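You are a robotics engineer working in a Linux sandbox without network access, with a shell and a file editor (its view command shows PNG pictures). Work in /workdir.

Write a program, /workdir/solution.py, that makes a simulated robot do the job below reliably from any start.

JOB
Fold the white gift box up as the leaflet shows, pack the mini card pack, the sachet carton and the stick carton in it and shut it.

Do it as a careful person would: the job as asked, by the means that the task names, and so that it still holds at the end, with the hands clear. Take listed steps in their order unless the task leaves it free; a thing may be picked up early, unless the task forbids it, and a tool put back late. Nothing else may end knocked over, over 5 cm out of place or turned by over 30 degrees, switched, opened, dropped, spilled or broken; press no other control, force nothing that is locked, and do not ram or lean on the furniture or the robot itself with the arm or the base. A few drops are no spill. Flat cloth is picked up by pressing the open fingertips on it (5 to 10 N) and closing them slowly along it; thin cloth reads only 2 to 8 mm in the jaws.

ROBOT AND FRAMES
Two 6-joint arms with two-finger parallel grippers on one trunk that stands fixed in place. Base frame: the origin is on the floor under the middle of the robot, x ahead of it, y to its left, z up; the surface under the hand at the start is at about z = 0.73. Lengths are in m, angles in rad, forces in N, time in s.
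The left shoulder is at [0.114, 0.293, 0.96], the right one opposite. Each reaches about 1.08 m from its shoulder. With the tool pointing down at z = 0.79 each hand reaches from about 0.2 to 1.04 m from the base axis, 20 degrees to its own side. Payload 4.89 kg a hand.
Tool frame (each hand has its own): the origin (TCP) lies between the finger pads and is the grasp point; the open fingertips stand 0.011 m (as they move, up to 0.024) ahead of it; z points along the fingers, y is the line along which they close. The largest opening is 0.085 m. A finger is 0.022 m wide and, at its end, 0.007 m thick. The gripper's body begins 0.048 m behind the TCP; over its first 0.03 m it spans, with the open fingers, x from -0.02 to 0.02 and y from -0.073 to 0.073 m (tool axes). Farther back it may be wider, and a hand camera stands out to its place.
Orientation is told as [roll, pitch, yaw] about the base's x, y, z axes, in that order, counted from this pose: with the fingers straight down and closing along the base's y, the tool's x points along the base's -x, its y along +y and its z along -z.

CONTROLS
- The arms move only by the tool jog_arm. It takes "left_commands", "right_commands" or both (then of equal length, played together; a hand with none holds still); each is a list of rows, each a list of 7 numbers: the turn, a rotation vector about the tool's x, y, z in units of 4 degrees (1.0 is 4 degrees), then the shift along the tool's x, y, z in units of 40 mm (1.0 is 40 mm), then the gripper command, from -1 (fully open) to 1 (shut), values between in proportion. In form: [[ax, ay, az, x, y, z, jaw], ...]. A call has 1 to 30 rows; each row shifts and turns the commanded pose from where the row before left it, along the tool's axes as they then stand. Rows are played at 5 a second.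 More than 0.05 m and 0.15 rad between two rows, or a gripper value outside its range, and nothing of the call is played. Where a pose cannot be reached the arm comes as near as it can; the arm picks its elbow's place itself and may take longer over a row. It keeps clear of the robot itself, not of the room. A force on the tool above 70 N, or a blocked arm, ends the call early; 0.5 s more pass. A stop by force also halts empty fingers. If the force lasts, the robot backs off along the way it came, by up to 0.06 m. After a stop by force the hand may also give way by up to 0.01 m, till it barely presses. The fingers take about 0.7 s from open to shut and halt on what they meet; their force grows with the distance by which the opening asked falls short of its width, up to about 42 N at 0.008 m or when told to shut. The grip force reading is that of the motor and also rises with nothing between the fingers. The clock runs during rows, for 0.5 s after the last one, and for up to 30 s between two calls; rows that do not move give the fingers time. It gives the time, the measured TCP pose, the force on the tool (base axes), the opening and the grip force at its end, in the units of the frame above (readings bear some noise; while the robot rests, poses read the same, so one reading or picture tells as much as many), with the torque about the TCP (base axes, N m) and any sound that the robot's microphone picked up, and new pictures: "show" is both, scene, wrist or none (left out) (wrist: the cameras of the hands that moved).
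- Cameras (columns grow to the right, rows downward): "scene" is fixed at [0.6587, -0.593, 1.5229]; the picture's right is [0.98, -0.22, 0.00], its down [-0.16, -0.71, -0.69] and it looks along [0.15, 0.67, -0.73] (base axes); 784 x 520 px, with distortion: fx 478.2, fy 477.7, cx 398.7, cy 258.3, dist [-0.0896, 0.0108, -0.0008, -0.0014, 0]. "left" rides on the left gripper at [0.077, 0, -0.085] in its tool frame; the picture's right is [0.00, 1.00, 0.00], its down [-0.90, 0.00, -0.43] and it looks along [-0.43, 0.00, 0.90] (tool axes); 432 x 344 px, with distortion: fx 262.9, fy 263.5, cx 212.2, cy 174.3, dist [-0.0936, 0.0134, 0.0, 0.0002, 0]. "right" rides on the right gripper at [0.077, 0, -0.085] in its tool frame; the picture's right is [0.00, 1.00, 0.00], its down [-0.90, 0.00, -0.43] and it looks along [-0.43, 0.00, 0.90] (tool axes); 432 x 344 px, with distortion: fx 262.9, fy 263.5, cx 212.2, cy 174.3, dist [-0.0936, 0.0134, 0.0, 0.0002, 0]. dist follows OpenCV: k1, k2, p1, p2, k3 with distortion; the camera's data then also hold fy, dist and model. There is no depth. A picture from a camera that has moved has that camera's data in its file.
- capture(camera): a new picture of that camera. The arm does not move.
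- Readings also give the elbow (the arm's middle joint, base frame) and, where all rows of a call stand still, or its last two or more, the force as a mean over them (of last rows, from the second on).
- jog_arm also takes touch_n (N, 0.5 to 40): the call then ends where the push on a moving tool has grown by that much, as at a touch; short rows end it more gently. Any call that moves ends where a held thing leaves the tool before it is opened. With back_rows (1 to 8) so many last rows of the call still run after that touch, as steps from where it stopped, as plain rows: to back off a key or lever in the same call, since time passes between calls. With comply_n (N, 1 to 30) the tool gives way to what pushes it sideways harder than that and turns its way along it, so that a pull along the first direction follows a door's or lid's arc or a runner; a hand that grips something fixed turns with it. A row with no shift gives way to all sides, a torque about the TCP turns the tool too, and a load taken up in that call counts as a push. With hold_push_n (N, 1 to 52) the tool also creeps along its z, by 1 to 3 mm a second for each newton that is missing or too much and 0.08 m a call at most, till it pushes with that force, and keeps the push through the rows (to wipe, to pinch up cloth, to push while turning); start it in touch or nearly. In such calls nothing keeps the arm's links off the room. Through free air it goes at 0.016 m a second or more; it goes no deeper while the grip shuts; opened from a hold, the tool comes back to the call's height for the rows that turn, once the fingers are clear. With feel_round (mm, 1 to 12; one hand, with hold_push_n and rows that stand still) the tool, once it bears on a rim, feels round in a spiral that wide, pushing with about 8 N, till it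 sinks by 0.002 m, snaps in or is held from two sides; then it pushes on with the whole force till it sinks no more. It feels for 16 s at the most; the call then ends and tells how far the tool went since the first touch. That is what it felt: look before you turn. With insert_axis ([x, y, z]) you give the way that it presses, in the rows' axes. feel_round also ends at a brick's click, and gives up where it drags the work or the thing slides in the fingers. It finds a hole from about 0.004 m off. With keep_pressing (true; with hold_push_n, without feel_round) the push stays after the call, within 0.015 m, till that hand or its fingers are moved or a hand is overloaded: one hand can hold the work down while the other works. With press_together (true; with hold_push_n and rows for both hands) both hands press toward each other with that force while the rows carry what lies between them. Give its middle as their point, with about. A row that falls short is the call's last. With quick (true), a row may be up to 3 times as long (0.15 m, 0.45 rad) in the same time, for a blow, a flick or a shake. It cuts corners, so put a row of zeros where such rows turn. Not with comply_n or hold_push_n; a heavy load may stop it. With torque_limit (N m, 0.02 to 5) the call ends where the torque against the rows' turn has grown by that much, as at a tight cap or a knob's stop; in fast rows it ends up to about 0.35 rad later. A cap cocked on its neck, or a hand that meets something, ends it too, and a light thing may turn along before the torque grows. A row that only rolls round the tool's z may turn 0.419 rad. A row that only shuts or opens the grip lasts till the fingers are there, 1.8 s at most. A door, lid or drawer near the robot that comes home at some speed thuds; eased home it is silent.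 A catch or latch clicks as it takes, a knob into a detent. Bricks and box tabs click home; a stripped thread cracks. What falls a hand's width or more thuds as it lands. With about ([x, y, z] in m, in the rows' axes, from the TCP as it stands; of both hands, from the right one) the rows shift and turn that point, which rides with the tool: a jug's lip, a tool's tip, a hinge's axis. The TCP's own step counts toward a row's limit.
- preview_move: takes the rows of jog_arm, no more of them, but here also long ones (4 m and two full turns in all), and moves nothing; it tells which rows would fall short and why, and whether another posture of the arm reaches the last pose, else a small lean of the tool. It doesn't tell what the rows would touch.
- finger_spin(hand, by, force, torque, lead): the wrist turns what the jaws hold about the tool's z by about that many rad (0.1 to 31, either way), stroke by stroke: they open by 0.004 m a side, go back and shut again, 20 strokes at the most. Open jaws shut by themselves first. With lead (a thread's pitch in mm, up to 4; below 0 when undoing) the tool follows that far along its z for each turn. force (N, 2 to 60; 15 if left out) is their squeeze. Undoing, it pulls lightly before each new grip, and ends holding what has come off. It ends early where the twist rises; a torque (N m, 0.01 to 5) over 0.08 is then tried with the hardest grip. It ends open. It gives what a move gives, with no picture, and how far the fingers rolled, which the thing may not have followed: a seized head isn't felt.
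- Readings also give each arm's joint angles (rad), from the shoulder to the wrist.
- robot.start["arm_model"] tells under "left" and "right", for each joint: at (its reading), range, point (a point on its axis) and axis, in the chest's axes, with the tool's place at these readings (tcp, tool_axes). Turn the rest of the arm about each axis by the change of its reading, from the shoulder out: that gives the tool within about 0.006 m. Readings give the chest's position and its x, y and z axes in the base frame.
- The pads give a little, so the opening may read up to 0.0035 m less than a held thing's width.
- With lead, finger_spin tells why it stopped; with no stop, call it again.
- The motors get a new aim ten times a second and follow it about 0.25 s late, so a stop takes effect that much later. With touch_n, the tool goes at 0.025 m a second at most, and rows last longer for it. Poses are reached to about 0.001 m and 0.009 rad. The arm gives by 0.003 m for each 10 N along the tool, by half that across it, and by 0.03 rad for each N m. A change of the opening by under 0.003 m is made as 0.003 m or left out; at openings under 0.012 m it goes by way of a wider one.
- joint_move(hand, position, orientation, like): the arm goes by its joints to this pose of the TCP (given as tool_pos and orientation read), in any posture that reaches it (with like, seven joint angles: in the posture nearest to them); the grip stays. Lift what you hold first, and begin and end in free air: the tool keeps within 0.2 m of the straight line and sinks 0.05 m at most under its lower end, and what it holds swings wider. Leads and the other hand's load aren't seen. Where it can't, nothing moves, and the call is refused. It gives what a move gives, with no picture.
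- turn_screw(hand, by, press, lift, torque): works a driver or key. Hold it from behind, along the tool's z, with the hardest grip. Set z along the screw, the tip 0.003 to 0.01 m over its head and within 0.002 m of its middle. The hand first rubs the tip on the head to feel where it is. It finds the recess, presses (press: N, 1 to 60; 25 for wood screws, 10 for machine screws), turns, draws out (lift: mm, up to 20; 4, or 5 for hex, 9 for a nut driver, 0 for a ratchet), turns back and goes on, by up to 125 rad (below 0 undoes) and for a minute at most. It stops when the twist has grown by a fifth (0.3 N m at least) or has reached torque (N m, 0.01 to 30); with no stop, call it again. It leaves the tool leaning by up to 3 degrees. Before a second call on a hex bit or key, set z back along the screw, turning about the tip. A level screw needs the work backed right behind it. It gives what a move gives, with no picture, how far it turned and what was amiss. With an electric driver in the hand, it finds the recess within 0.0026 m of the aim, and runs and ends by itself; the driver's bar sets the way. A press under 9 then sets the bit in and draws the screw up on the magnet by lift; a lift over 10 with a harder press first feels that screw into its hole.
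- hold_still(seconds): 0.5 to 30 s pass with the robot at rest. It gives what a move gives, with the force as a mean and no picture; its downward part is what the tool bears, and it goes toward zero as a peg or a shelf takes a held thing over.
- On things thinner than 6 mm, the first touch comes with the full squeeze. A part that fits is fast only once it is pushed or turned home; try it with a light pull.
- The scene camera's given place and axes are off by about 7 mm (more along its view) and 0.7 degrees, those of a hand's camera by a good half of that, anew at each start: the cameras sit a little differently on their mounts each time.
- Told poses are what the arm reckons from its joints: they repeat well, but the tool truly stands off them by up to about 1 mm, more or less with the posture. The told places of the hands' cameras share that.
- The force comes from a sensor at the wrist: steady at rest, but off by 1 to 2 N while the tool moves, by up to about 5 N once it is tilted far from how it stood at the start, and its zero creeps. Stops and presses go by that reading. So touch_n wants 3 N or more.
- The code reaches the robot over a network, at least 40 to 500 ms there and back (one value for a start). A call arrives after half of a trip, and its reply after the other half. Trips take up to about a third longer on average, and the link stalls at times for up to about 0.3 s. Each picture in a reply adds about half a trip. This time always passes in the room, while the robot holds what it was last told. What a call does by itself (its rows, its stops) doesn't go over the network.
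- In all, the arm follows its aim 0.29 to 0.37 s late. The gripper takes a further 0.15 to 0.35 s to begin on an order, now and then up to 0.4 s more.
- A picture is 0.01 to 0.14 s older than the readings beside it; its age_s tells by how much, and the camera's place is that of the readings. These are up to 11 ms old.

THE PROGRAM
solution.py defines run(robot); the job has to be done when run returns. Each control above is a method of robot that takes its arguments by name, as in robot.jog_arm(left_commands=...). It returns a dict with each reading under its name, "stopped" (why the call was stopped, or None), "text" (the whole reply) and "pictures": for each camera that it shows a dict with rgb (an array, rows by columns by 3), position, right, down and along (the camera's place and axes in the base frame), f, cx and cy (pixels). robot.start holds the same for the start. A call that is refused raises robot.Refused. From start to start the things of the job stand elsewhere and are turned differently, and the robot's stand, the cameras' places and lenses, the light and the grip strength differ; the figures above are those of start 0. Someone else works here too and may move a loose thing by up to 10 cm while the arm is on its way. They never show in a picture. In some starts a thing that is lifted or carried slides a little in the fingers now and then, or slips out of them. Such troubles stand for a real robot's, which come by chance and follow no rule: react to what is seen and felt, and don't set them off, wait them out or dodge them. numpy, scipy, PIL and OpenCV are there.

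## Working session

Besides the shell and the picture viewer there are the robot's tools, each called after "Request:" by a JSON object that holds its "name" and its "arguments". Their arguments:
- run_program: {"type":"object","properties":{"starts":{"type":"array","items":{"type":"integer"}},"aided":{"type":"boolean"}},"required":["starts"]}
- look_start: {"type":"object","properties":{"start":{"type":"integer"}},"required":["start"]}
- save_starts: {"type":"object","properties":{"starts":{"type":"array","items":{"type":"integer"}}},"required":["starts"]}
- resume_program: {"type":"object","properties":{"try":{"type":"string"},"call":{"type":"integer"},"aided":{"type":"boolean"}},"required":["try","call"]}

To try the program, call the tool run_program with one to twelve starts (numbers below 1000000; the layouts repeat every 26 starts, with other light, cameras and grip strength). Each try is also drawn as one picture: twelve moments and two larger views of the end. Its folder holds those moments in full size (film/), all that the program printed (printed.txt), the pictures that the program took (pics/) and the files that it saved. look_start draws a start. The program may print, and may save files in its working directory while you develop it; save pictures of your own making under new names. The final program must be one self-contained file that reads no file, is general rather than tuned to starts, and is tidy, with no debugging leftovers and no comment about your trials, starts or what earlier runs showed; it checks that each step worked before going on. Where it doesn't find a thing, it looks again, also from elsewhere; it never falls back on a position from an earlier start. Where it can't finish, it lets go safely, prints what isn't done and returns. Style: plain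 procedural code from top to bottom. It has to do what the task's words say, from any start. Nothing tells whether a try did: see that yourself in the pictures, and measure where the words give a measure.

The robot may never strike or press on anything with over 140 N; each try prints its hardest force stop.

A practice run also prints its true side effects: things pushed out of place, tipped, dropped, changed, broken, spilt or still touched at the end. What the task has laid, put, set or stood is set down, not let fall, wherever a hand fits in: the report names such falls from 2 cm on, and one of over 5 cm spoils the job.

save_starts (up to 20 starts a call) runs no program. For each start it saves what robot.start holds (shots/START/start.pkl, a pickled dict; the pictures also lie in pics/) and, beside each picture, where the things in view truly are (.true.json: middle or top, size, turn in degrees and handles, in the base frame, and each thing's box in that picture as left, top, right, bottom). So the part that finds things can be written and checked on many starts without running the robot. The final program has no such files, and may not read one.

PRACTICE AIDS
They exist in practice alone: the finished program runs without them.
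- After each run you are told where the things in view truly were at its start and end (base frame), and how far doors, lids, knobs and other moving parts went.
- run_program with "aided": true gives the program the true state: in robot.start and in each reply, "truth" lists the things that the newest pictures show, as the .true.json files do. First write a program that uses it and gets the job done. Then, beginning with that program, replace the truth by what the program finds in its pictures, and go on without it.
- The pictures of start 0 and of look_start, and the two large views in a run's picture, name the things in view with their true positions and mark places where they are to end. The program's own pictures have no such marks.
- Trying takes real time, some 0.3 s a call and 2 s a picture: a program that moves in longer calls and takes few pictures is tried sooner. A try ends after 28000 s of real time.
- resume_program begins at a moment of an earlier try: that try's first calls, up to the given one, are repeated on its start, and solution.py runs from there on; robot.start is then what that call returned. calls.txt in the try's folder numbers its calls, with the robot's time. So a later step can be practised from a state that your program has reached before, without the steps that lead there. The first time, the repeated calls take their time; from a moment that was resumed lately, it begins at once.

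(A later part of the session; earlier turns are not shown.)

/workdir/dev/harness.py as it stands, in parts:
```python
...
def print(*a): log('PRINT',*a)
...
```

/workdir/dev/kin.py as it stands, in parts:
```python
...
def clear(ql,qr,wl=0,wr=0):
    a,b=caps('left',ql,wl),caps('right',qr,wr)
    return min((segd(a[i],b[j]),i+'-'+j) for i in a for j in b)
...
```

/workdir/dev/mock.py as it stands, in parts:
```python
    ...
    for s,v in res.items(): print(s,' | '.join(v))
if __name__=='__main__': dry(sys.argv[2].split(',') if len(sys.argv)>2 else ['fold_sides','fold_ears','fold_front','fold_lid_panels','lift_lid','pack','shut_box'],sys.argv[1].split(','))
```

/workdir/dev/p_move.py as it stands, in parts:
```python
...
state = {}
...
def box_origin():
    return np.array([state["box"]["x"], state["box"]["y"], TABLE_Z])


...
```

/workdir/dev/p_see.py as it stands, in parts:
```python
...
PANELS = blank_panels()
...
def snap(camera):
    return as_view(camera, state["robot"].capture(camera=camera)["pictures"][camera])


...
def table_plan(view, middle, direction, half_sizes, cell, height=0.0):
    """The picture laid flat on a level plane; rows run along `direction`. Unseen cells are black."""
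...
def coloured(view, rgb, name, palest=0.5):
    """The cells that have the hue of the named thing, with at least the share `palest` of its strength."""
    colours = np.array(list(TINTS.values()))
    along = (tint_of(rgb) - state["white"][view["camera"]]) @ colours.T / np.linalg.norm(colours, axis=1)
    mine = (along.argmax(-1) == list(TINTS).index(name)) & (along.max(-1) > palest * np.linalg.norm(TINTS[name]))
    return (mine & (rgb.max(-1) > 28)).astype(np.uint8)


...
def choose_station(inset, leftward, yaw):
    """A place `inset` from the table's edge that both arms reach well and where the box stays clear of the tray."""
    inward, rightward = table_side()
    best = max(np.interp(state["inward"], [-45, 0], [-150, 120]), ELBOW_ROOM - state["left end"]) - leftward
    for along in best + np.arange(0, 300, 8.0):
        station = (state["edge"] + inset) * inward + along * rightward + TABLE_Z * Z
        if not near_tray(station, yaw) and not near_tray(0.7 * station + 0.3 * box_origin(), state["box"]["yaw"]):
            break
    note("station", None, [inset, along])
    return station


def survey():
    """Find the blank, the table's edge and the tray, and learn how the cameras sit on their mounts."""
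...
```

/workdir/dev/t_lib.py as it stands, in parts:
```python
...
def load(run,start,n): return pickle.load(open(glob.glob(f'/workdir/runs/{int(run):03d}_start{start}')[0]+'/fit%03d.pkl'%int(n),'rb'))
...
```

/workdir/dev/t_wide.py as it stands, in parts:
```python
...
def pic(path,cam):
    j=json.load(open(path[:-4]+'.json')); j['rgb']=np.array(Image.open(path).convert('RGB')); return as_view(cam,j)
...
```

```bash
cd /workdir; cat > dev/t_survey.py <<'E'
"t_survey run_dir: replay the survey from a run's pictures"
import sys; D=sys.argv[1]; sys.argv=['x']
s=open('/workdir/dev/t_wide.py').read(); exec(s[:s.index('SRC=')])
exec(open('/workdir/dev/p_run.py').read())
def replay(D):
    ps=sorted(glob.glob(D+'/pics/*.png')); first={c:[p for p in ps if p.endswith(f'000_{c}.png')][0] for c in('scene','right')}
    rest=[p for p in ps if '/000_' not in p]
    def raw(p):
        j=json.load(open(p[:-4]+'.json')); j['rgb']=np.array(Image.open(p).convert('RGB')); return j
    def nxt(cam,*a):
        p=rest.pop(0); assert cam in p[-10:],(cam,p); return pic(p,cam)
    globals().update(look=nxt,snap=nxt,travel=lambda *a:None)
    state.clear(); state.update(reply={'pictures':{c:raw(p) for c,p in first.items()}},inward=0.,station=None,white={},box=dict.fromkeys(['x','y','yaw',*PANELS],0.))
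    survey()
if __name__=='__main__' and D!='-':
    def note(k,h=None,x=None):
        if k in('first','edge','end','station'): print(k,x)
        if k=='survey': globals()['V']=x
    replay(D); print({k:state[k] for k in('inward','edge','left end')},box_origin(),state['box']['yaw'],len(state['tray']))
    print(choose_station(100,0,state['box']['yaw']))
E
python dev/t_survey.py runs/079_start124; python dev/t_survey.py runs/075_start98
```

```text
first [0.9199504280021695, 0.9504847740766301]
edge (np.float32(59.674225), np.float64(315.2583948499015), np.float64(569.5165756880856))
end [np.float64(541.4650787610797)]
{'inward': np.float64(-44.74160515009851), 'edge': np.float64(569.5165756880856), 'left end': np.float64(541.4650787610797)} [ 515.3 -587.4  730. ] 152.6583948499015 3027
station [100, np.float64(279.53492123892033)]
[ 278.8 -669.8  730. ]
first [0.8271419794511088, 0.9773114670605886]
edge (np.float32(65.45822), np.float64(315.03564045046915), np.float64(569.211220981958))
end [np.float64(545.3997356840134)]
{'inward': np.float64(-44.964359549530855), 'edge': np.float64(569.211220981958), 'left end': np.float64(545.3997356840134)} [ 515.6 -586.4  730. ] 152.6356404504692 2615
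station [100, np.float64(3.6002643159865784)]
[ 471.  -475.5  730. ]
```

View /workdir/runs/079_start124/film.png

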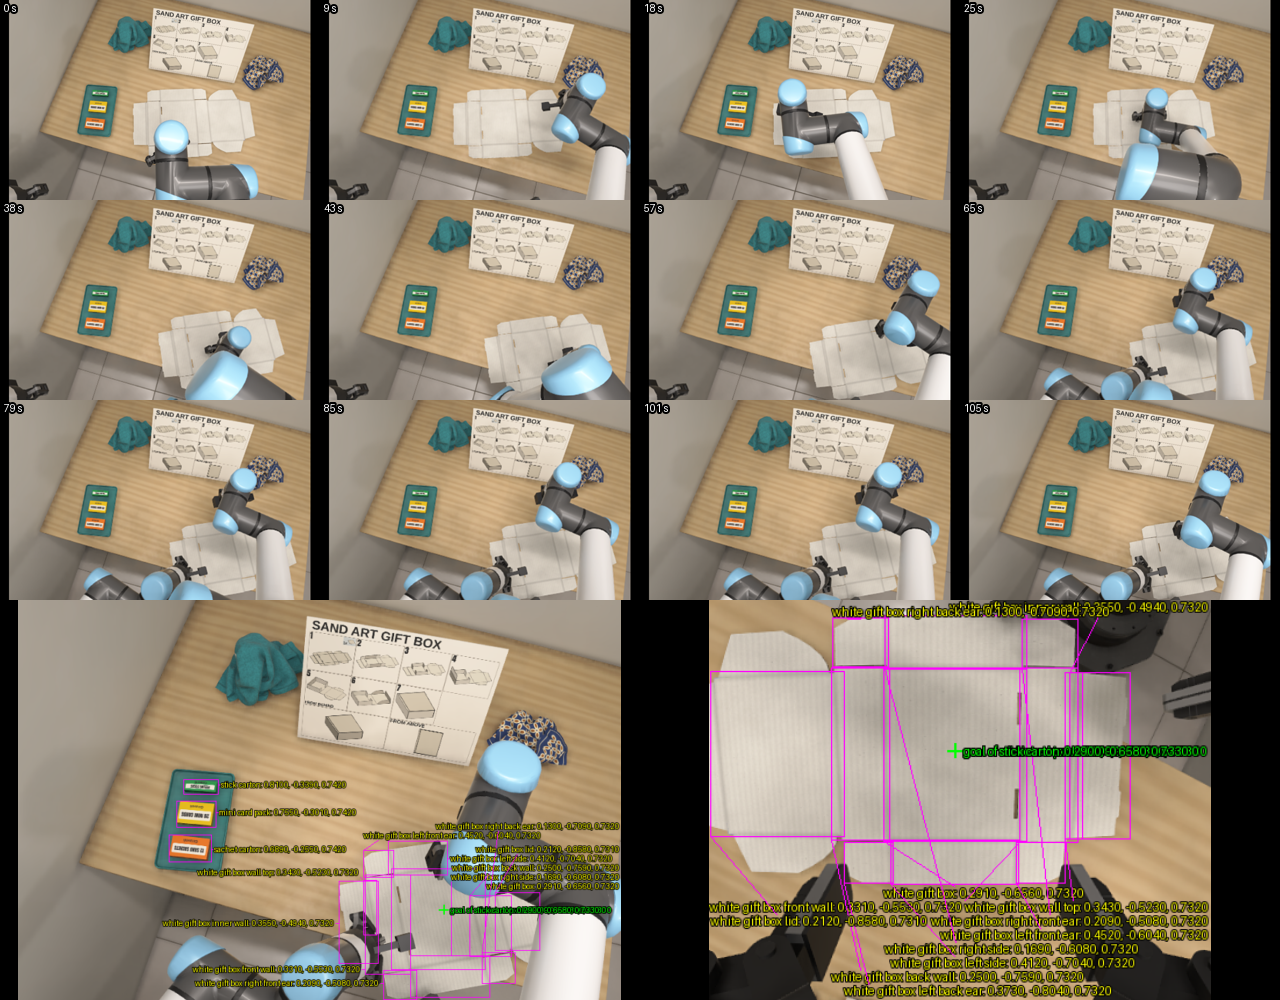

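```bash
cd /workdir && ls && ls dev && cat dev/t_survey.py && wc -l solution.py && cmp solution.py bak/final2/solution.py && echo same
```

```text
bak
dev
pics
runs
shots
solution.py
start0
ALL
ed.py
final
grip.py
harness.py
items.py
kin.py
last
lay.py
lib0.py
lib1.py
m1.png
m2.png
mk
mk2
mock.py
mont.py
names.py
p_fold.py
p_lid.py
p_move.py
p_pack.py
p_run.py
p_see.py
poses.py
smoke.py
t_all.py
t_col.py
t_edge.py
t_fit.py
t_item.py
t_items.py
t_lib.py
t_mask.py
t_see.py
t_survey.py
t_wall.py
t_wide.py
tail
util.py
"t_survey run_dir: replay the survey from a run's pictures"
import sys; D=sys.argv[1]; sys.argv=['x']
s=open('/workdir/dev/t_wide.py').read(); exec(s[:s.index('SRC=')])
exec(open('/workdir/dev/p_run.py').read())
def replay(D):
    ps=sorted(glob.glob(D+'/pics/*.png')); first={c:[p for p in ps if p.endswith(f'000_{c}.png')][0] for c in('scene','right')}
    rest=[p for p in ps if '/000_' not in p]
    def raw(p):
        j=json.load(open(p[:-4]+'.json')); j['rgb']=np.array(Image.open(p).convert('RGB')); return j
    def nxt(cam,*a):
        p=rest.pop(0); assert cam in p[-10:],(cam,p); return pic(p,cam)
    globals().update(look=nxt,snap=nxt,travel=lambda *a:None)
    state.clear(); state.update(reply={'pictures':{c:raw(p) for c,p in first.items()}},inward=0.,station=None,white={},box=dict.fromkeys(['x','y','yaw',*PANELS],0.))
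    survey()
if __name__=='__main__' and D!='-':
    def note(k,h=None,x=None):
        if k in('first','edge','end','station'): print(k,x)
        if k=='survey': globals()['V']=x
    replay(D); print({k:state[k] for k in('inward','edge','left end')},box_origin(),state['box']['yaw'],len(state['tray']))
    print(choose_station(100,0,state['box']['yaw']))
1423 solution.py
same
```

```bash
cd /workdir && cat dev/p_see.py
```

```text
# ---------------------------------------------------------------- the box as a model

def blank_panels():
    """Each panel's parent and flat outline, counterclockwise; its crease joins the last corner to the first."""
    def across(*half):
        return [*half, *[(-x, y) for x, y in half[::-1]]]

    panels = {
        "base": (None, across((SIDE_X, -WALL_Y), (SIDE_X, WALL_Y))),
        "front wall": ("base", across((-102.5, -WALL_Y), (-102.5, -LID_Y))),
        "wall top": ("front wall", across((-98.5, -LID_Y), (-98.5, -LID_Y - STRIP))),
        "inner wall": ("wall top", across((-98.5, -LID_Y - STRIP), (-95.5, -201.6))),
        "back wall": ("base", across((102.5, WALL_Y), (102.5, LID_Y))),
        "lid": ("back wall", across((WING_X, LID_Y), (WING_X, FLAP_Y))),
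        "flap": ("lid", across((93.5, FLAP_Y), (80.5, FLAP_Y + FLAP)))}
    ear = [(157.5, EAR_Y), (157.5, 118), (147, 137.3), (104.5, 137.3), (104.5, EAR_Y)]
    wing = [(WING_X, 146), (104, 147), (116, 154), (130, 171),
            (WING_X + WING, 200), (WING_X + WING, 266), (WING_X, 285)]
    for name, sx in (("near", 1), ("far", -1)):
        side = [(SIDE_X, -EAR_Y), (SIDE_X + WALL, -EAR_Y), (SIDE_X + WALL, EAR_Y), (SIDE_X, EAR_Y)]
        panels[name + " side"] = "base", [(sx * x, y) for x, y in side[::sx]]
        panels[name + " wing"] = "lid", [(sx * x, y) for x, y in wing[::sx]]
        for end, sy in (("front", -1), ("back", 1)):
            panels[f"{name} {end} ear"] = name + " side", [(sx * x, sy * y) for x, y in ear[::sx * sy]]
    return {name: (parent, np.array([(x, y, HALF) for x, y in outline])) for name, (parent, outline) in panels.items()}


PANELS = blank_panels()
# Panels with few edges of their own are judged by those that they carry too.
WITNESSES = {"near side": ["near side", "near front ear", "near back ear"],
             "far side": ["far side", "far front ear", "far back ear"],
             "front wall": ["front wall", "wall top", "inner wall"], "lid": ["lid", "near wing", "far wing", "flap"],
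             "back wall": ["back wall", "lid", "near wing", "far wing", "flap"]}
UNMEASURED = ("wall top", "inner wall")
POSE_DOUBTS = {"x": 20.0, "y": 20.0, "yaw": 5.0}


def panel_frames(model):
    """The turn and shift that take each panel from the flat blank to its place in the base frame."""
    frames = {"base": (turn(Z, model["yaw"]), np.array([model["x"], model["y"], TABLE_Z]))}
    for name, (parent, outline) in list(PANELS.items())[1:]:
        crease = outline[0] - outline[-1]
        fold = turn(crease / np.linalg.norm(crease), model[name])
        axes, shift = frames[parent]
        frames[name] = axes @ fold, axes @ (outline[0] - fold @ outline[0]) + shift
    return frames


def first_panel(frames, eye, points):
    """Along the sight line to each point, the share of the way at which it first meets a panel."""
    first = np.full(len(points), np.inf)
    for name, (axes, shift) in frames.items():
        start, way = (eye - shift) @ axes, (points - eye) @ axes
        share = (HALF - start[2]) / np.where(np.abs(way[:, 2]) < 1e-6, 1e-6, way[:, 2])
        outline = PANELS[name][1]
        inward = np.cross(Z, np.roll(outline, -1, 0) - outline)
        inside = ((start + share[:, None] * way) @ inward.T > np.sum(outline * inward, 1)).all(1)
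        first = np.where(inside & (share > 0), np.minimum(first, share), first)
    return first


def outline_marks():
    """Points along each panel's outline: panel, flat place, way out of the panel, and whether it is on a crease."""
    marks = []
    for name, (_, outline) in PANELS.items():
        for first, second in zip(outline, np.roll(outline, -1, 0)):
            length = np.linalg.norm(second - first)
            along = (second - first) / length
            marks += [(name, first + step * along, np.cross(along, Z)) for step in np.arange(5.0, length - 3, 7.0)]
    names, spots, outward = map(np.array, zip(*marks))
    flat = dict.fromkeys(PANELS, (np.eye(3), 0 * Z))
    return names, spots, outward, first_panel(flat, 1e6 * Z, spots + 2 * outward) < 2


MARKS = outline_marks()
PANEL_OF_MARK = [list(PANELS).index(name) for name in MARKS[0]]


def place_marks(frames, names, spots):
    points = np.zeros(spots.shape)
    for name, (axes, shift) in frames.items():
        mine = names == name
        points[..., mine, :] = spots[..., mine, :] @ axes.T + shift
    return points


def edge_marks(view, model):
    """The marks that a camera can see: on the box's silhouette, or on a brown cut edge that faces it."""
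    frames, eye = panel_frames(model), camera_pose(view, model)[0]
    names, spots, outward, creased = MARKS
    sight = np.array([(eye - frames[name][1]) @ frames[name][0] for name in PANELS])[PANEL_OF_MARK] - spots
    sight /= np.linalg.norm(sight, axis=1, keepdims=True)
    cut = ~creased & (np.sum(sight * outward, 1) > 0.6)
    spots = spots + np.outer(np.sign(sight[:, 2]) * ~cut, HALF * Z)
    points = place_marks(frames, names, np.array([spots, spots + 5 * outward, spots - 4 * outward]))
    shares = first_panel(frames, eye, points.reshape(-1, 3)).reshape(3, -1)
    free = (shares.min(0) > 0.993) & (shares[1] > np.where(creased, 2, 1.04)) & (np.abs(sight[:, 2]) > 0.15)
    broadside = np.abs(np.sum(sight * np.cross(outward, Z), 1)) < 0.8
    shown = np.where(cut, shares[0] > 0.993, free) & broadside & in_sight(view, project(view, points[0], model))
    return names[shown], spots[shown], outward[shown], cut[shown]


# ---------------------------------------------------------------- seeing

def as_view(camera, picture):
    rgb = picture["rgb"].astype(np.float32)
    shades = cv2.GaussianBlur(np.dstack([rgb[..., 2] - 0.35 * rgb[..., 0], rgb[..., 2]]), (0, 0), 0.6)
    return {"camera": camera, "rgb": rgb, "shades": shades, "white": np.percentile(shades[..., 0], 95),
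            "place": 1000 * np.array(picture["position"]),
            "axes": np.array([picture["right"], picture["down"], picture["along"]]),
            "focal": np.array([picture["f"], picture["fy"]]), "centre": np.array([picture["cx"], picture["cy"]]),
            "dist": picture["dist"]}


def snap(camera):
    return as_view(camera, state["robot"].capture(camera=camera)["pictures"][camera])


def camera_pose(view, model):
    """The told place and axes of a camera, corrected by how it sits on its mount."""
    error = np.array([model.get((view["camera"], k), 0.0) for k in range(6)])
    return view["place"] + error[:3] @ view["axes"], turn(error[3:], 1) @ view["axes"]


def project(view, points, model=None):
    place, axes = camera_pose(view, model or state["box"])
    local = (points - place) @ axes.T
    depth = np.maximum(local[..., 2], 1.0)
    x, y = local[..., 0] / depth, local[..., 1] / depth
    k1, k2, p1, p2, k3 = view["dist"]
    square = x * x + y * y
    scale = 1 + square * (k1 + square * (k2 + square * k3))
    bent = np.stack([x * scale + 2 * p1 * x * y + p2 * (square + 2 * x * x),
                     y * scale + 2 * p2 * x * y + p1 * (square + 2 * y * y)], -1)
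    return np.clip(bent * view["focal"] + view["centre"], -1e4, 1e4)


def in_sight(view, pixels):
    """Inside the picture and clear of the open fingers."""
    inside = np.all((pixels > 3) & (pixels < np.array(view["rgb"].shape[1::-1]) - 4), -1)
    x, y = np.moveaxis((pixels - view["centre"]) / view["focal"], -1, 0)
    return inside & ((view["camera"] == "scene") | (y < 0.13) | (np.abs(x) < 0.28))


def sample(image, pixels):
    pixels = pixels.astype(np.float32)
    return cv2.remap(image, pixels[..., 0], pixels[..., 1], cv2.INTER_LINEAR, borderMode=cv2.BORDER_REPLICATE)


def find_edges(view, model, span):
    """Search across each visible edge of the model for the end of the white card or the dark line of a cut."""
    names, spots, outward, cut = edge_marks(view, model)
    if len(names) == 0:
        return names, spots, np.zeros((0, 2)), np.zeros((0, 2)), np.zeros(0), np.zeros(0)
    steps = np.array([0 * outward, np.cross(outward, Z), outward])
    pixels, ahead, beyond = project(view, place_marks(panel_frames(model), names, spots + steps), model)
    along = (ahead - pixels) / (np.linalg.norm(ahead - pixels, axis=1, keepdims=True) + 1e-9)
    normal = along[:, ::-1] * (1, -1)
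    normal *= np.where(np.sum((beyond - pixels) * normal, 1) < 0, -1, 1)[:, None]
    steps = np.arange(-span - 3.5, span + 3.6, 0.5)
    line = pixels[:, None] + steps[:, None] * normal[:, None]
    card, blue = np.moveaxis(sum(sample(view["shades"], line + side * along[:, None]) for side in (-2, 0, 2)) / 3, 2, 0)
    valley = np.sqrt(np.maximum(blue[:, :-12] - blue[:, 6:-6], 0) * np.maximum(blue[:, 12:] - blue[:, 6:-6], 0))
    drop, steps = np.where(cut[:, None], 0.4 * valley, card[:, 4:-8] - card[:, 8:-4]), steps[6:-6]
    best = 1 + np.argmax((drop * np.exp(-0.7 * (steps / span) ** 2))[:, 1:-1], 1)
    before, peak, after = (drop[np.arange(len(best)), best + k] for k in (-1, 0, 1))
    offset = steps[best] + 0.25 * np.clip((after - before) / np.maximum(2 * peak - before - after, 1e-6), -2, 2)
    return names, spots, pixels, normal, offset, np.clip(peak / (0.07 * view["white"]) - 0.5, 0, 1)


def agreement(view, model, panels=tuple(PANELS), slack=1.5):
    """How many edge points of the named panels the picture bears out, and how many it should show."""
    names, _, _, _, offset, clear = find_edges(view, model, 2 * slack)
    named = np.isin(names, panels)
    return float(np.sum(named * clear * np.exp(-(offset / slack) ** 4))), int(named.sum())


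def fit(views, model, doubts, spans=(12, 8, 5, 3, 2.5)):
    """Adjust the model's values named in `doubts`, each within about its doubt, to the edges seen."""
    keys, scale = list(doubts), np.array(list(doubts.values()), float)
    first = np.array([model.get(key, 0.0) for key in keys])
    change = np.zeros(len(keys))

    def changed(amounts):
        return {**model, **dict(zip(keys, first + amounts * scale))}

    for span in spans:
        slopes, misses, weights = [], [], []
        for view in views:
            names, spots, pixels, normal, offset, clear = find_edges(view, changed(change), span)
            nudged = (changed(change + 0.01 * step) for step in np.eye(len(keys)))
            shifts = [project(view, place_marks(panel_frames(other), names, spots), other) - pixels for other in nudged]
            slopes.append(100 * np.sum(shifts * normal, 2).T)
            misses.append(offset), weights.append(clear)
        slopes, misses, weights = map(np.concatenate, (slopes, misses, weights))
        step = np.zeros(len(keys))
        for spread in np.geomspace(span, span / 5, 6):
            weighted = slopes.T * weights / (1 + ((misses - slopes @ step) / spread) ** 2) ** 2
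            step = np.linalg.solve(weighted @ slopes + np.eye(len(keys)), weighted @ misses - change)
        change += step
    return changed(change)


def table_plan(view, middle, direction, half_sizes, cell, height=0.0):
    """The picture laid flat on a level plane; rows run along `direction`. Unseen cells are black."""
    rows, columns = (np.arange(-half, half + cell / 2, cell) for half in half_sizes)
    points = middle * (1, 1, 0) + rows[:, None, None] * unit(direction) + columns[:, None] * unit(direction + 90)
    points[..., 2] = TABLE_Z + height
    pixels = project(view, points)
    return sample(view["rgb"], pixels) * in_sight(view, pixels)[..., None], points


def warmth(rgb):
    """High on wood, low on card, floor and walls."""
    return (rgb[..., 0] - rgb[..., 2]) / (rgb[..., 0] + rgb[..., 2] + 10)


def search_box(view, middle, reach, yaws):
    """Where the box's outline, pale inside and wood around, matches the picture best."""
    cell, half = 4.0, 90
    rgb, points = table_plan(view, middle, 0, (reach + 300, reach + 300), cell)
    lit = (rgb.min(2) > 0.25 * np.percentile(view["rgb"], 95)) & (np.abs(warmth(rgb)) < 0.5)
    if lit.sum() < 500:
        return state["box"]
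    tone = np.clip((warmth(rgb) - np.median(warmth(rgb)[lit])) / 0.15, -1, 1) * lit
    best = -np.inf, None
    for yaw in yaws:
        shape = np.zeros((2 * half + 1, 2 * half + 1), np.uint8)
        for name, (axes, _) in (frames := panel_frames({**state["box"], "x": 0.0, "y": 0.0, "yaw": yaw})).items():
            corners = (PANELS[name][1] @ axes.T + frames[name][1])[:, 1::-1] / cell + half
            cv2.fillConvexPoly(shape, np.round(corners).astype(np.int32), 1)
        ring = cv2.dilate(shape, np.ones((9, 9), np.uint8)) - shape
        rim = shape - cv2.erode(shape, np.ones((9, 9), np.uint8))
        kernel = ring / ring.sum() - 0.7 * rim / rim.sum() - 0.3 * shape / shape.sum()
        score = cv2.filter2D(tone.astype(np.float32), -1, kernel, borderType=cv2.BORDER_CONSTANT)
        score[np.linalg.norm((points - middle)[..., :2], axis=-1) > reach] = -1
        if score.max() > best[0]:
            x, y, _ = points.reshape(-1, 3)[score.argmax()]
            best = score.max(), {**state["box"], "x": x, "y": y, "yaw": float(yaw)}
    return best[1]


def tint_of(rgb):
    level = np.log(rgb + 6)
    return level[..., ::2] - level[..., 1:2]


def learn_white(view):
    """Take a camera's colour cast from the bare floor of the box."""
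    rgb, _ = table_plan(view, box_origin(), 0, (60, 60), 4.0)
    seen = rgb[rgb.min(2) > 50]
    state["white"][view["camera"]] = np.median(tint_of(seen), 0) if len(seen) > 50 else np.zeros(2)


def coloured(view, rgb, name, palest=0.5):
    """The cells that have the hue of the named thing, with at least the share `palest` of its strength."""
    colours = np.array(list(TINTS.values()))
    along = (tint_of(rgb) - state["white"][view["camera"]]) @ colours.T / np.linalg.norm(colours, axis=1)
    mine = (along.argmax(-1) == list(TINTS).index(name)) & (along.max(-1) > palest * np.linalg.norm(TINTS[name]))
    return (mine & (rgb.max(-1) > 28)).astype(np.uint8)


def corners_of(name, yaw):
    return np.array([(sx, sy, 0) for sx in (-0.5, 0.5) for sy in (-0.5, 0.5)]) * (*SIZES[name], 0) @ turn(Z, yaw).T


def fit_item(view, name, spots):
    """Middle and heading of an item whose silhouette encloses the spots, and how badly it fits them."""
    eye = camera_pose(view, state["box"])[0]
    ways = np.array([unit(degrees)[:2] for degrees in range(0, 360, 15)])
    extent = np.percentile(spots @ ways.T, 99.9, axis=0)
    shrink = (eye[2] - TABLE_Z - ITEM_TOP) / (eye[2] - TABLE_Z - ITEM_TOP + ITEM_HEIGHT)

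    def misses(pose):
        top = corners_of(name, pose[2])[:, :2] + pose[:2]
        outline = np.vstack([top, eye[:2] + shrink * (top - eye[:2])])
        return (outline @ ways.T).max(0) - 1.5 - extent

    centre, sides, angle = cv2.minAreaRect(spots.astype(np.float32))
    result = least_squares(misses, [*centre, angle + 90 * (sides[0] < sides[1])], loss="soft_l1")
    return np.array([*result.x[:2], TABLE_Z]), result.x[2], np.abs(result.fun).mean()


def find_item(view, name, middle, reach):
    """The best fit of an item within reach of `middle`, or None. It may be pale with glare and split by its label."""
    cell, area = 1.0 if reach < 300 else 2.0, np.prod(SIZES[name])
    rgb, points = table_plan(view, middle, 0, (reach, reach), cell, ITEM_TOP)
    nearness = np.exp(-np.sum((points - middle)[..., :2] ** 2, -1) / (0.7 * reach) ** 2)
    fits = []
    for palest in (0.5, 0.35, 0.22) if reach < 300 else (0.5, 0.35):
        mask = coloured(view, rgb, name, palest)
        _, labels, sizes, _ = cv2.connectedComponentsWithStats(mask)
        mask *= sizes[labels, cv2.CC_STAT_AREA] * cell ** 2 < 2.5 * area
        solid = cv2.morphologyEx(mask, cv2.MORPH_OPEN, np.ones((3, 3), np.uint8))
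        _, labels = cv2.connectedComponents(cv2.dilate(solid, np.ones((16, 16), np.uint8)))
        patch = labels == np.bincount(labels[solid > 0], nearness[solid > 0], minlength=1).argmax()
        if np.sum(solid[patch]) * cell ** 2 > 0.1 * area:
            fits.append(fit_item(view, name, points[patch & (mask > 0)][:, :2]))
    found = min(fits, key=lambda one: one[2], default=None)
    note("item", None, (name, found, view))
    return found


def find_table_edge(views):
    """Heading into the table and the distance of its near edge from the robot's axis."""
    views = [view for view in views if view["camera"] != "scene"]
    middle, best = box_origin(), None
    directions = state["box"]["yaw"] + 180 + np.arange(-45.0, 45.1, 1.5)
    for cell in (4.0, 1.0):
        best = (-np.inf,)
        for direction in directions:
            strength = 0.0
            for view in views:
                rgb, points = table_plan(view, middle - 200 * unit(direction), direction, (160, 420), cell)
                seen = rgb.min(2) > 20
                wood = np.clip(warmth(rgb) - np.percentile(warmth(view["rgb"]), 10), 0, 0.15)
                gap = max(2, int(4 / cell))
                inside = points[gap // 2:-gap // 2, 0] @ unit(direction) < view["place"] @ unit(direction)
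                rises = np.maximum(wood[gap:] - wood[:-gap], 0) * seen[gap:] * seen[:-gap]
                strength = strength + inside * rises.sum(1) * cell
            if strength.max() > best[0]:
                best = strength.max(), direction, points[strength.argmax() + gap // 2, 0] @ unit(direction)
        directions = best[1] + np.arange(-1.2, 1.3, 0.2)
    note("edge", None, best)
    if best[0] < 15:
        raise Unfinished("the table's edge was not found")
    return wrap(best[1]), best[2]


def find_table_end(views):
    """How far to the left the wood reaches; a wall may stand right behind it."""
    inward, rightward = table_side()
    middle = (state["edge"] + 250) * inward + (box_origin() @ rightward - 700) * rightward
    levels = []
    for view in views:
        rgb, points = table_plan(view, middle, state["inward"] + 90, (500, 230), 4.0)
        levels.append([np.percentile(row[seen], 75) if seen.sum() > 30 else np.nan
                       for row, seen in zip(warmth(rgb), rgb.min(2) > 20)])
    level = np.fmax.reduce(levels)
    drops = level[:-4] - np.fmax.accumulate(level[::-1])[::-1][4:]
    return -points[np.argmax(np.nan_to_num(drops, nan=0.04)) + 2, 0] @ rightward


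def find_tray(views):
    """Points of the tray, as far as the pictures show it near the box."""
    found = []
    for view in views:
        rgb, points = table_plan(view, box_origin(), 0, (520, 520), 4.0, 8.0)
        mask = cv2.morphologyEx(coloured(view, rgb, "tray"), cv2.MORPH_OPEN, np.ones((3, 3), np.uint8))
        found.append(points[mask > 0])
    return np.unique(np.concatenate(found), axis=0)


def look(hand, x, y, camera=0.0, height=230.0, lean=0.0):
    """Take a hand's picture from over a point of the box frame, or from as near to it as the arm reaches."""
    axes = attitude(camera, camera + 180, lean)
    wrist = to_world((x, y, 0) - 253 * axes[:, 2])
    excess = max(0.0, 1 - np.interp(height, [130, 300], [890, 825]) / stretch(hand, wrist))
    foot = (x, y, 0) + excess * (ARM_BASE[hand] - wrist) @ box_axes() * (1, 1, 0)
    aside = off_wall(hand, foot, axes)
    go_over(hand, foot + height * aside @ Z, aside @ axes, 85)
    return snap(hand)


def mount_doubts(camera):
    share = 2.0 if camera == "scene" else 1.0
    return {(camera, k): share * (4.0 if k < 3 else 0.5) for k in range(6)}


def share_seen(view, model):
    found, expected = agreement(view, model)
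    return found / max(expected, 50)


def working_yaw():
    """Square to the table's edge, or with the lid turned away where it would come too near the right shoulder."""
    room = state["edge"] - ARM_BASE["right"] @ table_side()[0]
    return state["inward"] + 180 + np.interp(room, [280, 420], [16, 0])


def near_tray(origin, yaw):
    """Whether the box, folded as far as it is, would come near the tray at this place."""
    frames = panel_frames({**state["box"], "x": origin[0], "y": origin[1], "yaw": yaw})
    corners = np.vstack([PANELS[name][1] @ axes.T + shift for name, (axes, shift) in frames.items()])
    hull = cv2.convexHull(corners[:, :2].astype(np.float32))
    return sum(cv2.pointPolygonTest(hull, (x, y), True) > -18 for x, y, _ in state["tray"]) > 3


def choose_station(inset, leftward, yaw):
    """A place `inset` from the table's edge that both arms reach well and where the box stays clear of the tray."""
    inward, rightward = table_side()
    best = max(np.interp(state["inward"], [-45, 0], [-150, 120]), ELBOW_ROOM - state["left end"]) - leftward
    for along in best + np.arange(0, 300, 8.0):
        station = (state["edge"] + inset) * inward + along * rightward + TABLE_Z * Z
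        if not near_tray(station, yaw) and not near_tray(0.7 * station + 0.3 * box_origin(), state["box"]["yaw"]):
            break
    note("station", None, [inset, along])
    return station


def survey():
    """Find the blank, the table's edge and the tray, and learn how the cameras sit on their mounts."""
    views = [as_view(camera, state["reply"]["pictures"][camera]) for camera in ("scene", "right")]
    for attempt in range(3):
        guesses = [fit([view], search_box(view, 650 * X, 800, range(0, 360, 5)),
                       {**POSE_DOUBTS, **mount_doubts(view["camera"])}) for view in views]
        shares = [share_seen(view, guess) for view, guess in zip(views, guesses)]
        note("first", None, shares)
        if max(shares) > 0.55:
            break
        place = np.array([560.0, -420.0 * attempt, TABLE_Z + 380])
        travel("right", [(place, attitude(180 - 25 * attempt), 85)])
        views = [snap("scene"), snap("right")]
    else:
        raise Unfinished("the blank was not found")
    state["box"].update({key: guesses[np.argmax(shares)][key] for key in POSE_DOUBTS})
    overview = views[0]
    for attempt in range(2):
        side = shoulder_side("right")
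        views = [look("right", 40, 215, side - 100, 200), look("right", 60, 70, side - 20),
                 look("right", 50, -110, side + 70, 200), snap("scene")]
        state["box"] = search_box(views[1], box_origin(), 130, state["box"]["yaw"] + np.arange(-30, 31, 3))
        doubts = {**POSE_DOUBTS, **mount_doubts("right"), **mount_doubts("scene")}
        state["box"] = fit(views, state["box"], doubts, (14, 12, 8, 5, 3, 2.5))
        note("survey", None, views)
        if min(share_seen(view, state["box"]) for view in views[:3]) > 0.6:
            break
    else:
        raise Unfinished("the blank could not be measured")
    learn_white(views[1])
    learn_white(overview)
    state["inward"], state["edge"] = find_table_edge(views)
    state["left end"] = find_table_end([overview, views[-1]])
    note("end", None, [state["left end"]])
    state["tray"] = find_tray(views)


def merit(view, model, panels=tuple(PANELS), slack=1.5):
    found, expected = agreement(view, model, panels, slack)
    return 1.5 * found - 0.5 * expected


def fit_folds(view, model, panels):
    """Fit the box's place and its folds; the named panels may stand at any angle."""
    model = fit([view], model, POSE_DOUBTS)
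    for name in (name for name in panels if name not in UNMEASURED):
        scores = {angle: merit(view, {**model, name: angle}, WITNESSES.get(name, [name]), 2.0)
                  - 0.02 * abs(angle - model[name])
                  for angle in np.arange(-51.0 if name.endswith(" ear") else 0.0, 118.0, 3.0)}
        model = fit([view], {**model, name: max(scores, key=scores.get)}, {name: 4.0}, (3, 2.5))
    folds = {name: 4.0 for name in PANELS if abs(model[name]) > 3 and name not in UNMEASURED}
    return fit([view], model, {**POSE_DOUBTS, **folds}, (6, 4, 3, 2.5))


def best_fit(view, panels, guesses):
    """Fit the box from each guess at its folds; the first guess is the likeliest."""
    models = [fit_folds(view, {**state["box"], **guess}, panels) for guess in guesses]
    model = max(models, key=lambda one: merit(view, one) + 8 * (one is models[0]))
    if share_seen(view, model) > 0.65:
        return model
    found = search_box(view, box_origin(), 160, state["box"]["yaw"] + np.arange(-45, 46, 3))
    models = [model] + [fit_folds(view, {**found, **guess}, panels) for guess in guesses]
    return max(models, key=lambda one: share_seen(view, one))


def locate(*panels, y=60.0, hand="right", guesses=({},)):
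    """Measure where the box is and how its panels stand, from elsewhere too if need be."""
    for x, side, camera in ((-45, 0, 0), (-10, -40, 60), (-20, 30, -40)):
        view = look(hand, x, y + side, camera, 250, 15)
        model = best_fit(view, panels, guesses)
        note("fit", None, (view, panels, model))
        if share_seen(view, model) > 0.55:
            state["box"] = model
            return
    raise Unfinished("the box was not found again")
```

```bash
cd /workdir && cat > /tmp/t124.py <<'EOF'
import sys; sys.argv=['x','-']
exec(open('/workdir/dev/t_survey.py').read())
def note(k,h=None,x=None):
    if k in('first','edge','end','station'): print(k,x)
    if k=='survey': globals()['V']=x
replay('runs/079_start124')
print({k:state[k] for k in('inward','edge','left end')},box_origin(),state['box']['yaw'],len(state['tray']))
ims=[]
for v in V:
    rgb,points=table_plan(v,box_origin(),0,(520,520),4.0,8.0)
    mask=cv2.morphologyEx(coloured(v,rgb,'tray'),cv2.MORPH_OPEN,np.ones((3,3),np.uint8))
    n,l,st,c=cv2.connectedComponentsWithStats(mask)
    print(v['camera'],[(int(st[i,4]),points[int(c[i,1]),int(c[i,0])][:2].round()) for i in range(1,n)])
    o=rgb.copy(); o[mask>0]=(255,0,255)
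    ims.append(np.vstack([rgb[::-1,::-1],o[::-1,::-1]]))
Image.fromarray(np.hstack(ims).clip(0,255).astype(np.uint8)).save('/tmp/t124.png')
EOF
python /tmp/t124.py
```

```text
first [0.9199504280021695, 0.9504847740766301]
edge (np.float32(59.674225), np.float64(315.2583948499015), np.float64(569.5165756880856))
end [np.float64(541.4650787610797)]
{'inward': np.float64(-44.74160515009851), 'edge': np.float64(569.5165756880856), 'left end': np.float64(541.4650787610797)} [ 515.3 -587.4  730. ] 152.6583948499015 3027
right []
right []
right [(976, array([ 715., -283.]))]
scene [(124, array([ 415., -763.])), (43, array([ 451., -487.])), (71, array([ 479., -439.])), (1406, array([ 743., -299.])), (186, array([ 735., -567.])), (1123, array([ 995., -611.]))]
```

View /tmp/t124.png

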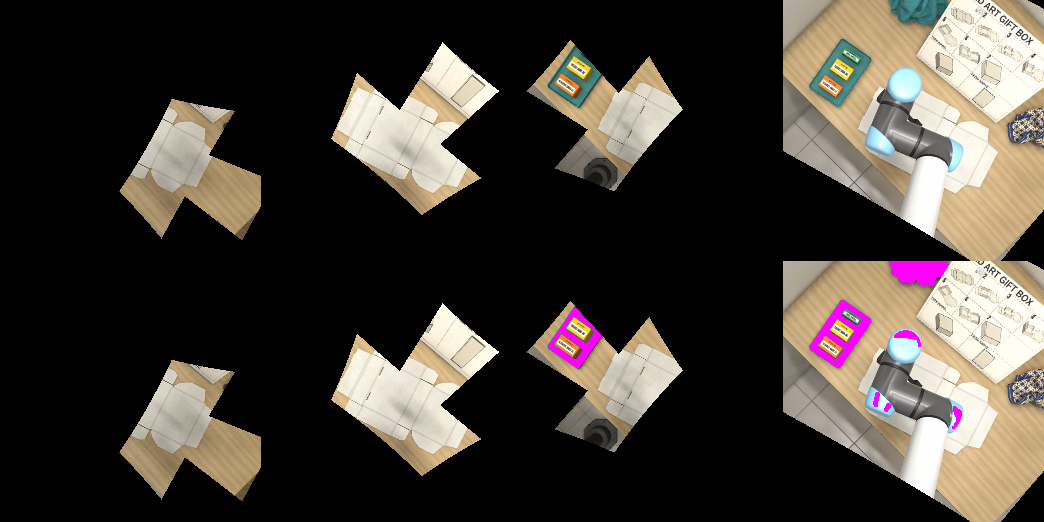

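```bash
cd /workdir && cat > /tmp/t125.py <<'EOF'
import sys; sys.argv=['x','-']
exec(open('/workdir/dev/t_survey.py').read())
import pickle
def note(k,h=None,x=None):
    if k=='survey': globals()['V']=x
def one(D):
    replay(D)
    out=[]
    for v in V:
        rgb,points=table_plan(v,box_origin(),0,(520,520),4.0,8.0)
        mask=cv2.morphologyEx(coloured(v,rgb,'tray'),cv2.MORPH_OPEN,np.ones((3,3),np.uint8))
        n,l,st,c=cv2.connectedComponentsWithStats(mask)
        w=np.percentile(v['rgb'],95)
        out+= [(v['camera'][0],int(st[i,4]),np.round(np.percentile(rgb[l==i].max(1),[10,50,90])/w,2).tolist()) for i in range(1,n)]
    pickle.dump((dict(state),V),open('/tmp/sv_%s.pkl'%D.split('/')[-1],'wb'))
    return D,out
from multiprocessing import Pool
Ds=sorted(glob.glob('runs/075_start*')+glob.glob('runs/077_start*')+glob.glob('runs/079_start*'))
Ds=[d for d in Ds if os.path.isdir(d)]
with Pool(6) as p:
    for D,out in p.imap(one,Ds): print(D[5:],' '.join(f'{a}{b}:{c[1]}-{c[2]}' for a,b,c in out))
EOF
sed -i '1a import os' /tmp/t125.py; nproc; OMP_NUM_THREADS=1 timeout 560 python /tmp/t125.py
```

```text
2
075_start100 r93:0.54-0.59 r641:0.5-0.57 s1374:0.5-0.55 s1068:0.45-0.54
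075_start105 r65:0.51-0.56 r835:0.5-0.56 s786:0.47-0.51 s281:0.46-0.54
075_start70 r66:0.48-0.57 r504:0.49-0.53 s1413:0.48-0.52 s2035:0.44-0.55
075_start71 r206:0.47-0.52 s868:0.46-0.5 s1885:0.45-0.54
075_start73 r124:0.52-0.55 r667:0.5-0.56 r9:0.45-0.49 s990:0.49-0.52 s1894:0.47-0.57
075_start76 r91:0.47-0.51 s1388:0.42-0.46 s1978:0.42-0.5
075_start84 r102:0.44-0.48 s1383:0.39-0.44 s2055:0.42-0.5
075_start86 r33:0.52-0.57 r233:0.53-0.58 s1141:0.46-0.51 s1667:0.46-0.57
075_start88 r68:0.52-0.57 r371:0.53-0.57 s1394:0.45-0.5 s1962:0.44-0.53
075_start92 r120:0.46-0.51 r515:0.5-0.54 s1360:0.47-0.52 s1970:0.47-0.56
075_start95 r96:0.49-0.53 r481:0.5-0.54 s1417:0.45-0.5 s1963:0.47-0.56
075_start98 r932:0.53-0.59 s1373:0.52-0.56 s1150:0.48-0.59
077_start103 r377:0.47-0.52 s1412:0.45-0.5 s2011:0.45-0.52
077_start104 r45:0.53-0.59 r105:0.53-0.57 s1375:0.53-0.59 s1987:0.49-0.58
077_start106 r251:0.48-0.54 r64:0.52-0.55 s1409:0.47-0.51 s714:0.45-0.51
077_start107 r117:0.48-0.53 r756:0.5-0.56 s1386:0.44-0.48 s1244:0.41-0.49
077_start108 r42:0.5-0.53 r119:0.52-0.55 s1369:0.48-0.52 s1072:0.44-0.52
077_start111 r310:0.52-0.58 s1282:0.51-0.57 s1904:0.48-0.56
077_start113 r345:0.49-0.53 s9:1.0-1.0 s1372:0.47-0.51 s645:0.44-0.5
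077_start115 r56:0.49-0.51 r478:0.5-0.55 s1389:0.49-0.54 s1941:0.48-0.58
077_start117 r88:0.49-0.52 r275:0.48-0.53 s1377:0.45-0.5 s1984:0.44-0.54
077_start119 r464:0.46-0.5 s1385:0.45-0.5 s1985:0.45-0.53
077_start120 r612:0.47-0.54 s1409:0.47-0.52 s1993:0.41-0.5
077_start138 r27:0.53-0.55 r143:0.51-0.56 s1208:0.45-0.49 s1994:0.45-0.55
079_start109 r119:0.46-0.52 r725:0.47-0.51 s1422:0.47-0.53 s1976:0.43-0.52
079_start110 r50:0.52-0.56 r84:0.52-0.55 s1375:0.46-0.5 s2075:0.46-0.53
079_start114 r77:0.49-0.54 r315:0.5-0.54 s716:0.44-0.48 s1700:0.43-0.53
079_start116 r132:0.48-0.52 r332:0.48-0.54 s683:0.47-0.5 s2063:0.45-0.52
079_start118 r65:0.5-0.55 r524:0.48-0.53 s1420:0.45-0.5 s1901:0.44-0.53
079_start121 r101:0.49-0.52 r491:0.45-0.49 s1350:0.45-0.5 s1530:0.43-0.51
079_start122 r47:0.49-0.57 r485:0.49-0.53 s1298:0.49-0.52 s1814:0.46-0.56
079_start123 r9:0.46-0.54 r249:0.49-0.54 s215:0.46-0.5 s273:0.45-0.6 s1760:0.45-0.55
079_start124 r976:0.53-0.6 s124:1.0-1.0 s43:1.0-1.0 s71:1.0-1.0 s1406:0.51-0.55 s186:1.0-1.0 s1123:0.45-0.54
079_start126 r164:0.51-0.56 r689:0.53-0.61 r9:0.48-0.5 r9:0.44-0.48 s1335:0.48-0.53 s1059:0.43-0.5
079_start127 r59:0.45-0.51 r556:0.49-0.54 s1364:0.47-0.51 s1965:0.46-0.53
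079_start131 r48:0.5-0.53 r808:0.5-0.56 s1111:0.45-0.51 s479:0.42-0.5
```

```bash
cd /workdir && grep -n "tray\|choose_station\|TINTS" dev/p_move.py dev/p_fold.py dev/p_pack.py dev/p_lid.py dev/p_run.py; cat dev/p_run.py
```

```text
dev/p_move.py:39:# The last two only keep other things from being taken for an item or the tray.
dev/p_move.py:40:TINTS = {"mini card pack": (0.15, -1.42), "sachet carton": (0.57, -0.83), "stick carton": (-0.87, -0.44),
dev/p_move.py:41:         "tray": (-0.54, 0.02), "blue": (-0.27, 0.27), "violet": (0.5, 0.3)}
dev/p_fold.py:98:    state["station"] = choose_station(inset, leftward, yaw), yaw
dev/p_fold.py:125:        way = (choose_station(100, 0, state["box"]["yaw"]) - box_origin()) @ box_axes()
dev/p_pack.py:127:    astray = np.abs(np.column_stack([x, y]) - SLOTS[name]) - np.divide(SIZES[name], 2)
dev/p_pack.py:128:    return astray.max() < slack and np.abs(x).max() < 90 and -66 < y.min() and y.max() < 78
dev/p_pack.py:135:        """First one that lies astray in the box; last one that would have to be drawn past the others."""
# ---------------------------------------------------------------- the job

STEPS = [("finding the blank", survey), ("folding up the sides", fold_sides), ("folding in the ears", fold_ears),
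         ("locking the front wall", fold_front), ("folding the wings and the flap", fold_lid_panels),
         ("raising the lid", lift_lid), ("packing the three items", pack), ("shutting the lid", shut_box)]


def begin(robot):
    state.clear()
    state.update(robot=robot, reply=robot.start, inward=0.0, station=None, white={}, clicked=False,
                 box=dict.fromkeys(["x", "y", "yaw", *PANELS], 0.0))
    for hand in ARM_BASE:
        settle(hand)
        state[hand + "_gap"] = min(85.0, opening(hand))


def withdraw(robot):
    """Let go with each hand that is still down at the work, and lift it."""
    for hand in ARM_BASE:
        try:
            settle(hand)
            if tip(hand)[2] < 125:
                if opening(hand) > state[hand + "_gap"] + 2:
                    move(hand, [shifted(hand, 0 * Z, min(85.0, opening(hand) + 10))], rest=3)
                unpin(hand)
                move(hand, [rise(hand, 180)], step=15, touch_n=15)
        except robot.Refused as trouble:
            print(f"The {hand} hand could not be lifted:", trouble)


def run(robot):
    begin(robot)
    for number, (_, step) in enumerate(STEPS):
        try:
            step()
        except (Unfinished, robot.Refused) as trouble:
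            print("Stopped:", trouble)
            print("Not done:", ", ".join(name for name, _ in STEPS[number:]))
            withdraw(robot)
            return
    print("The box is folded, packed and shut.")
```

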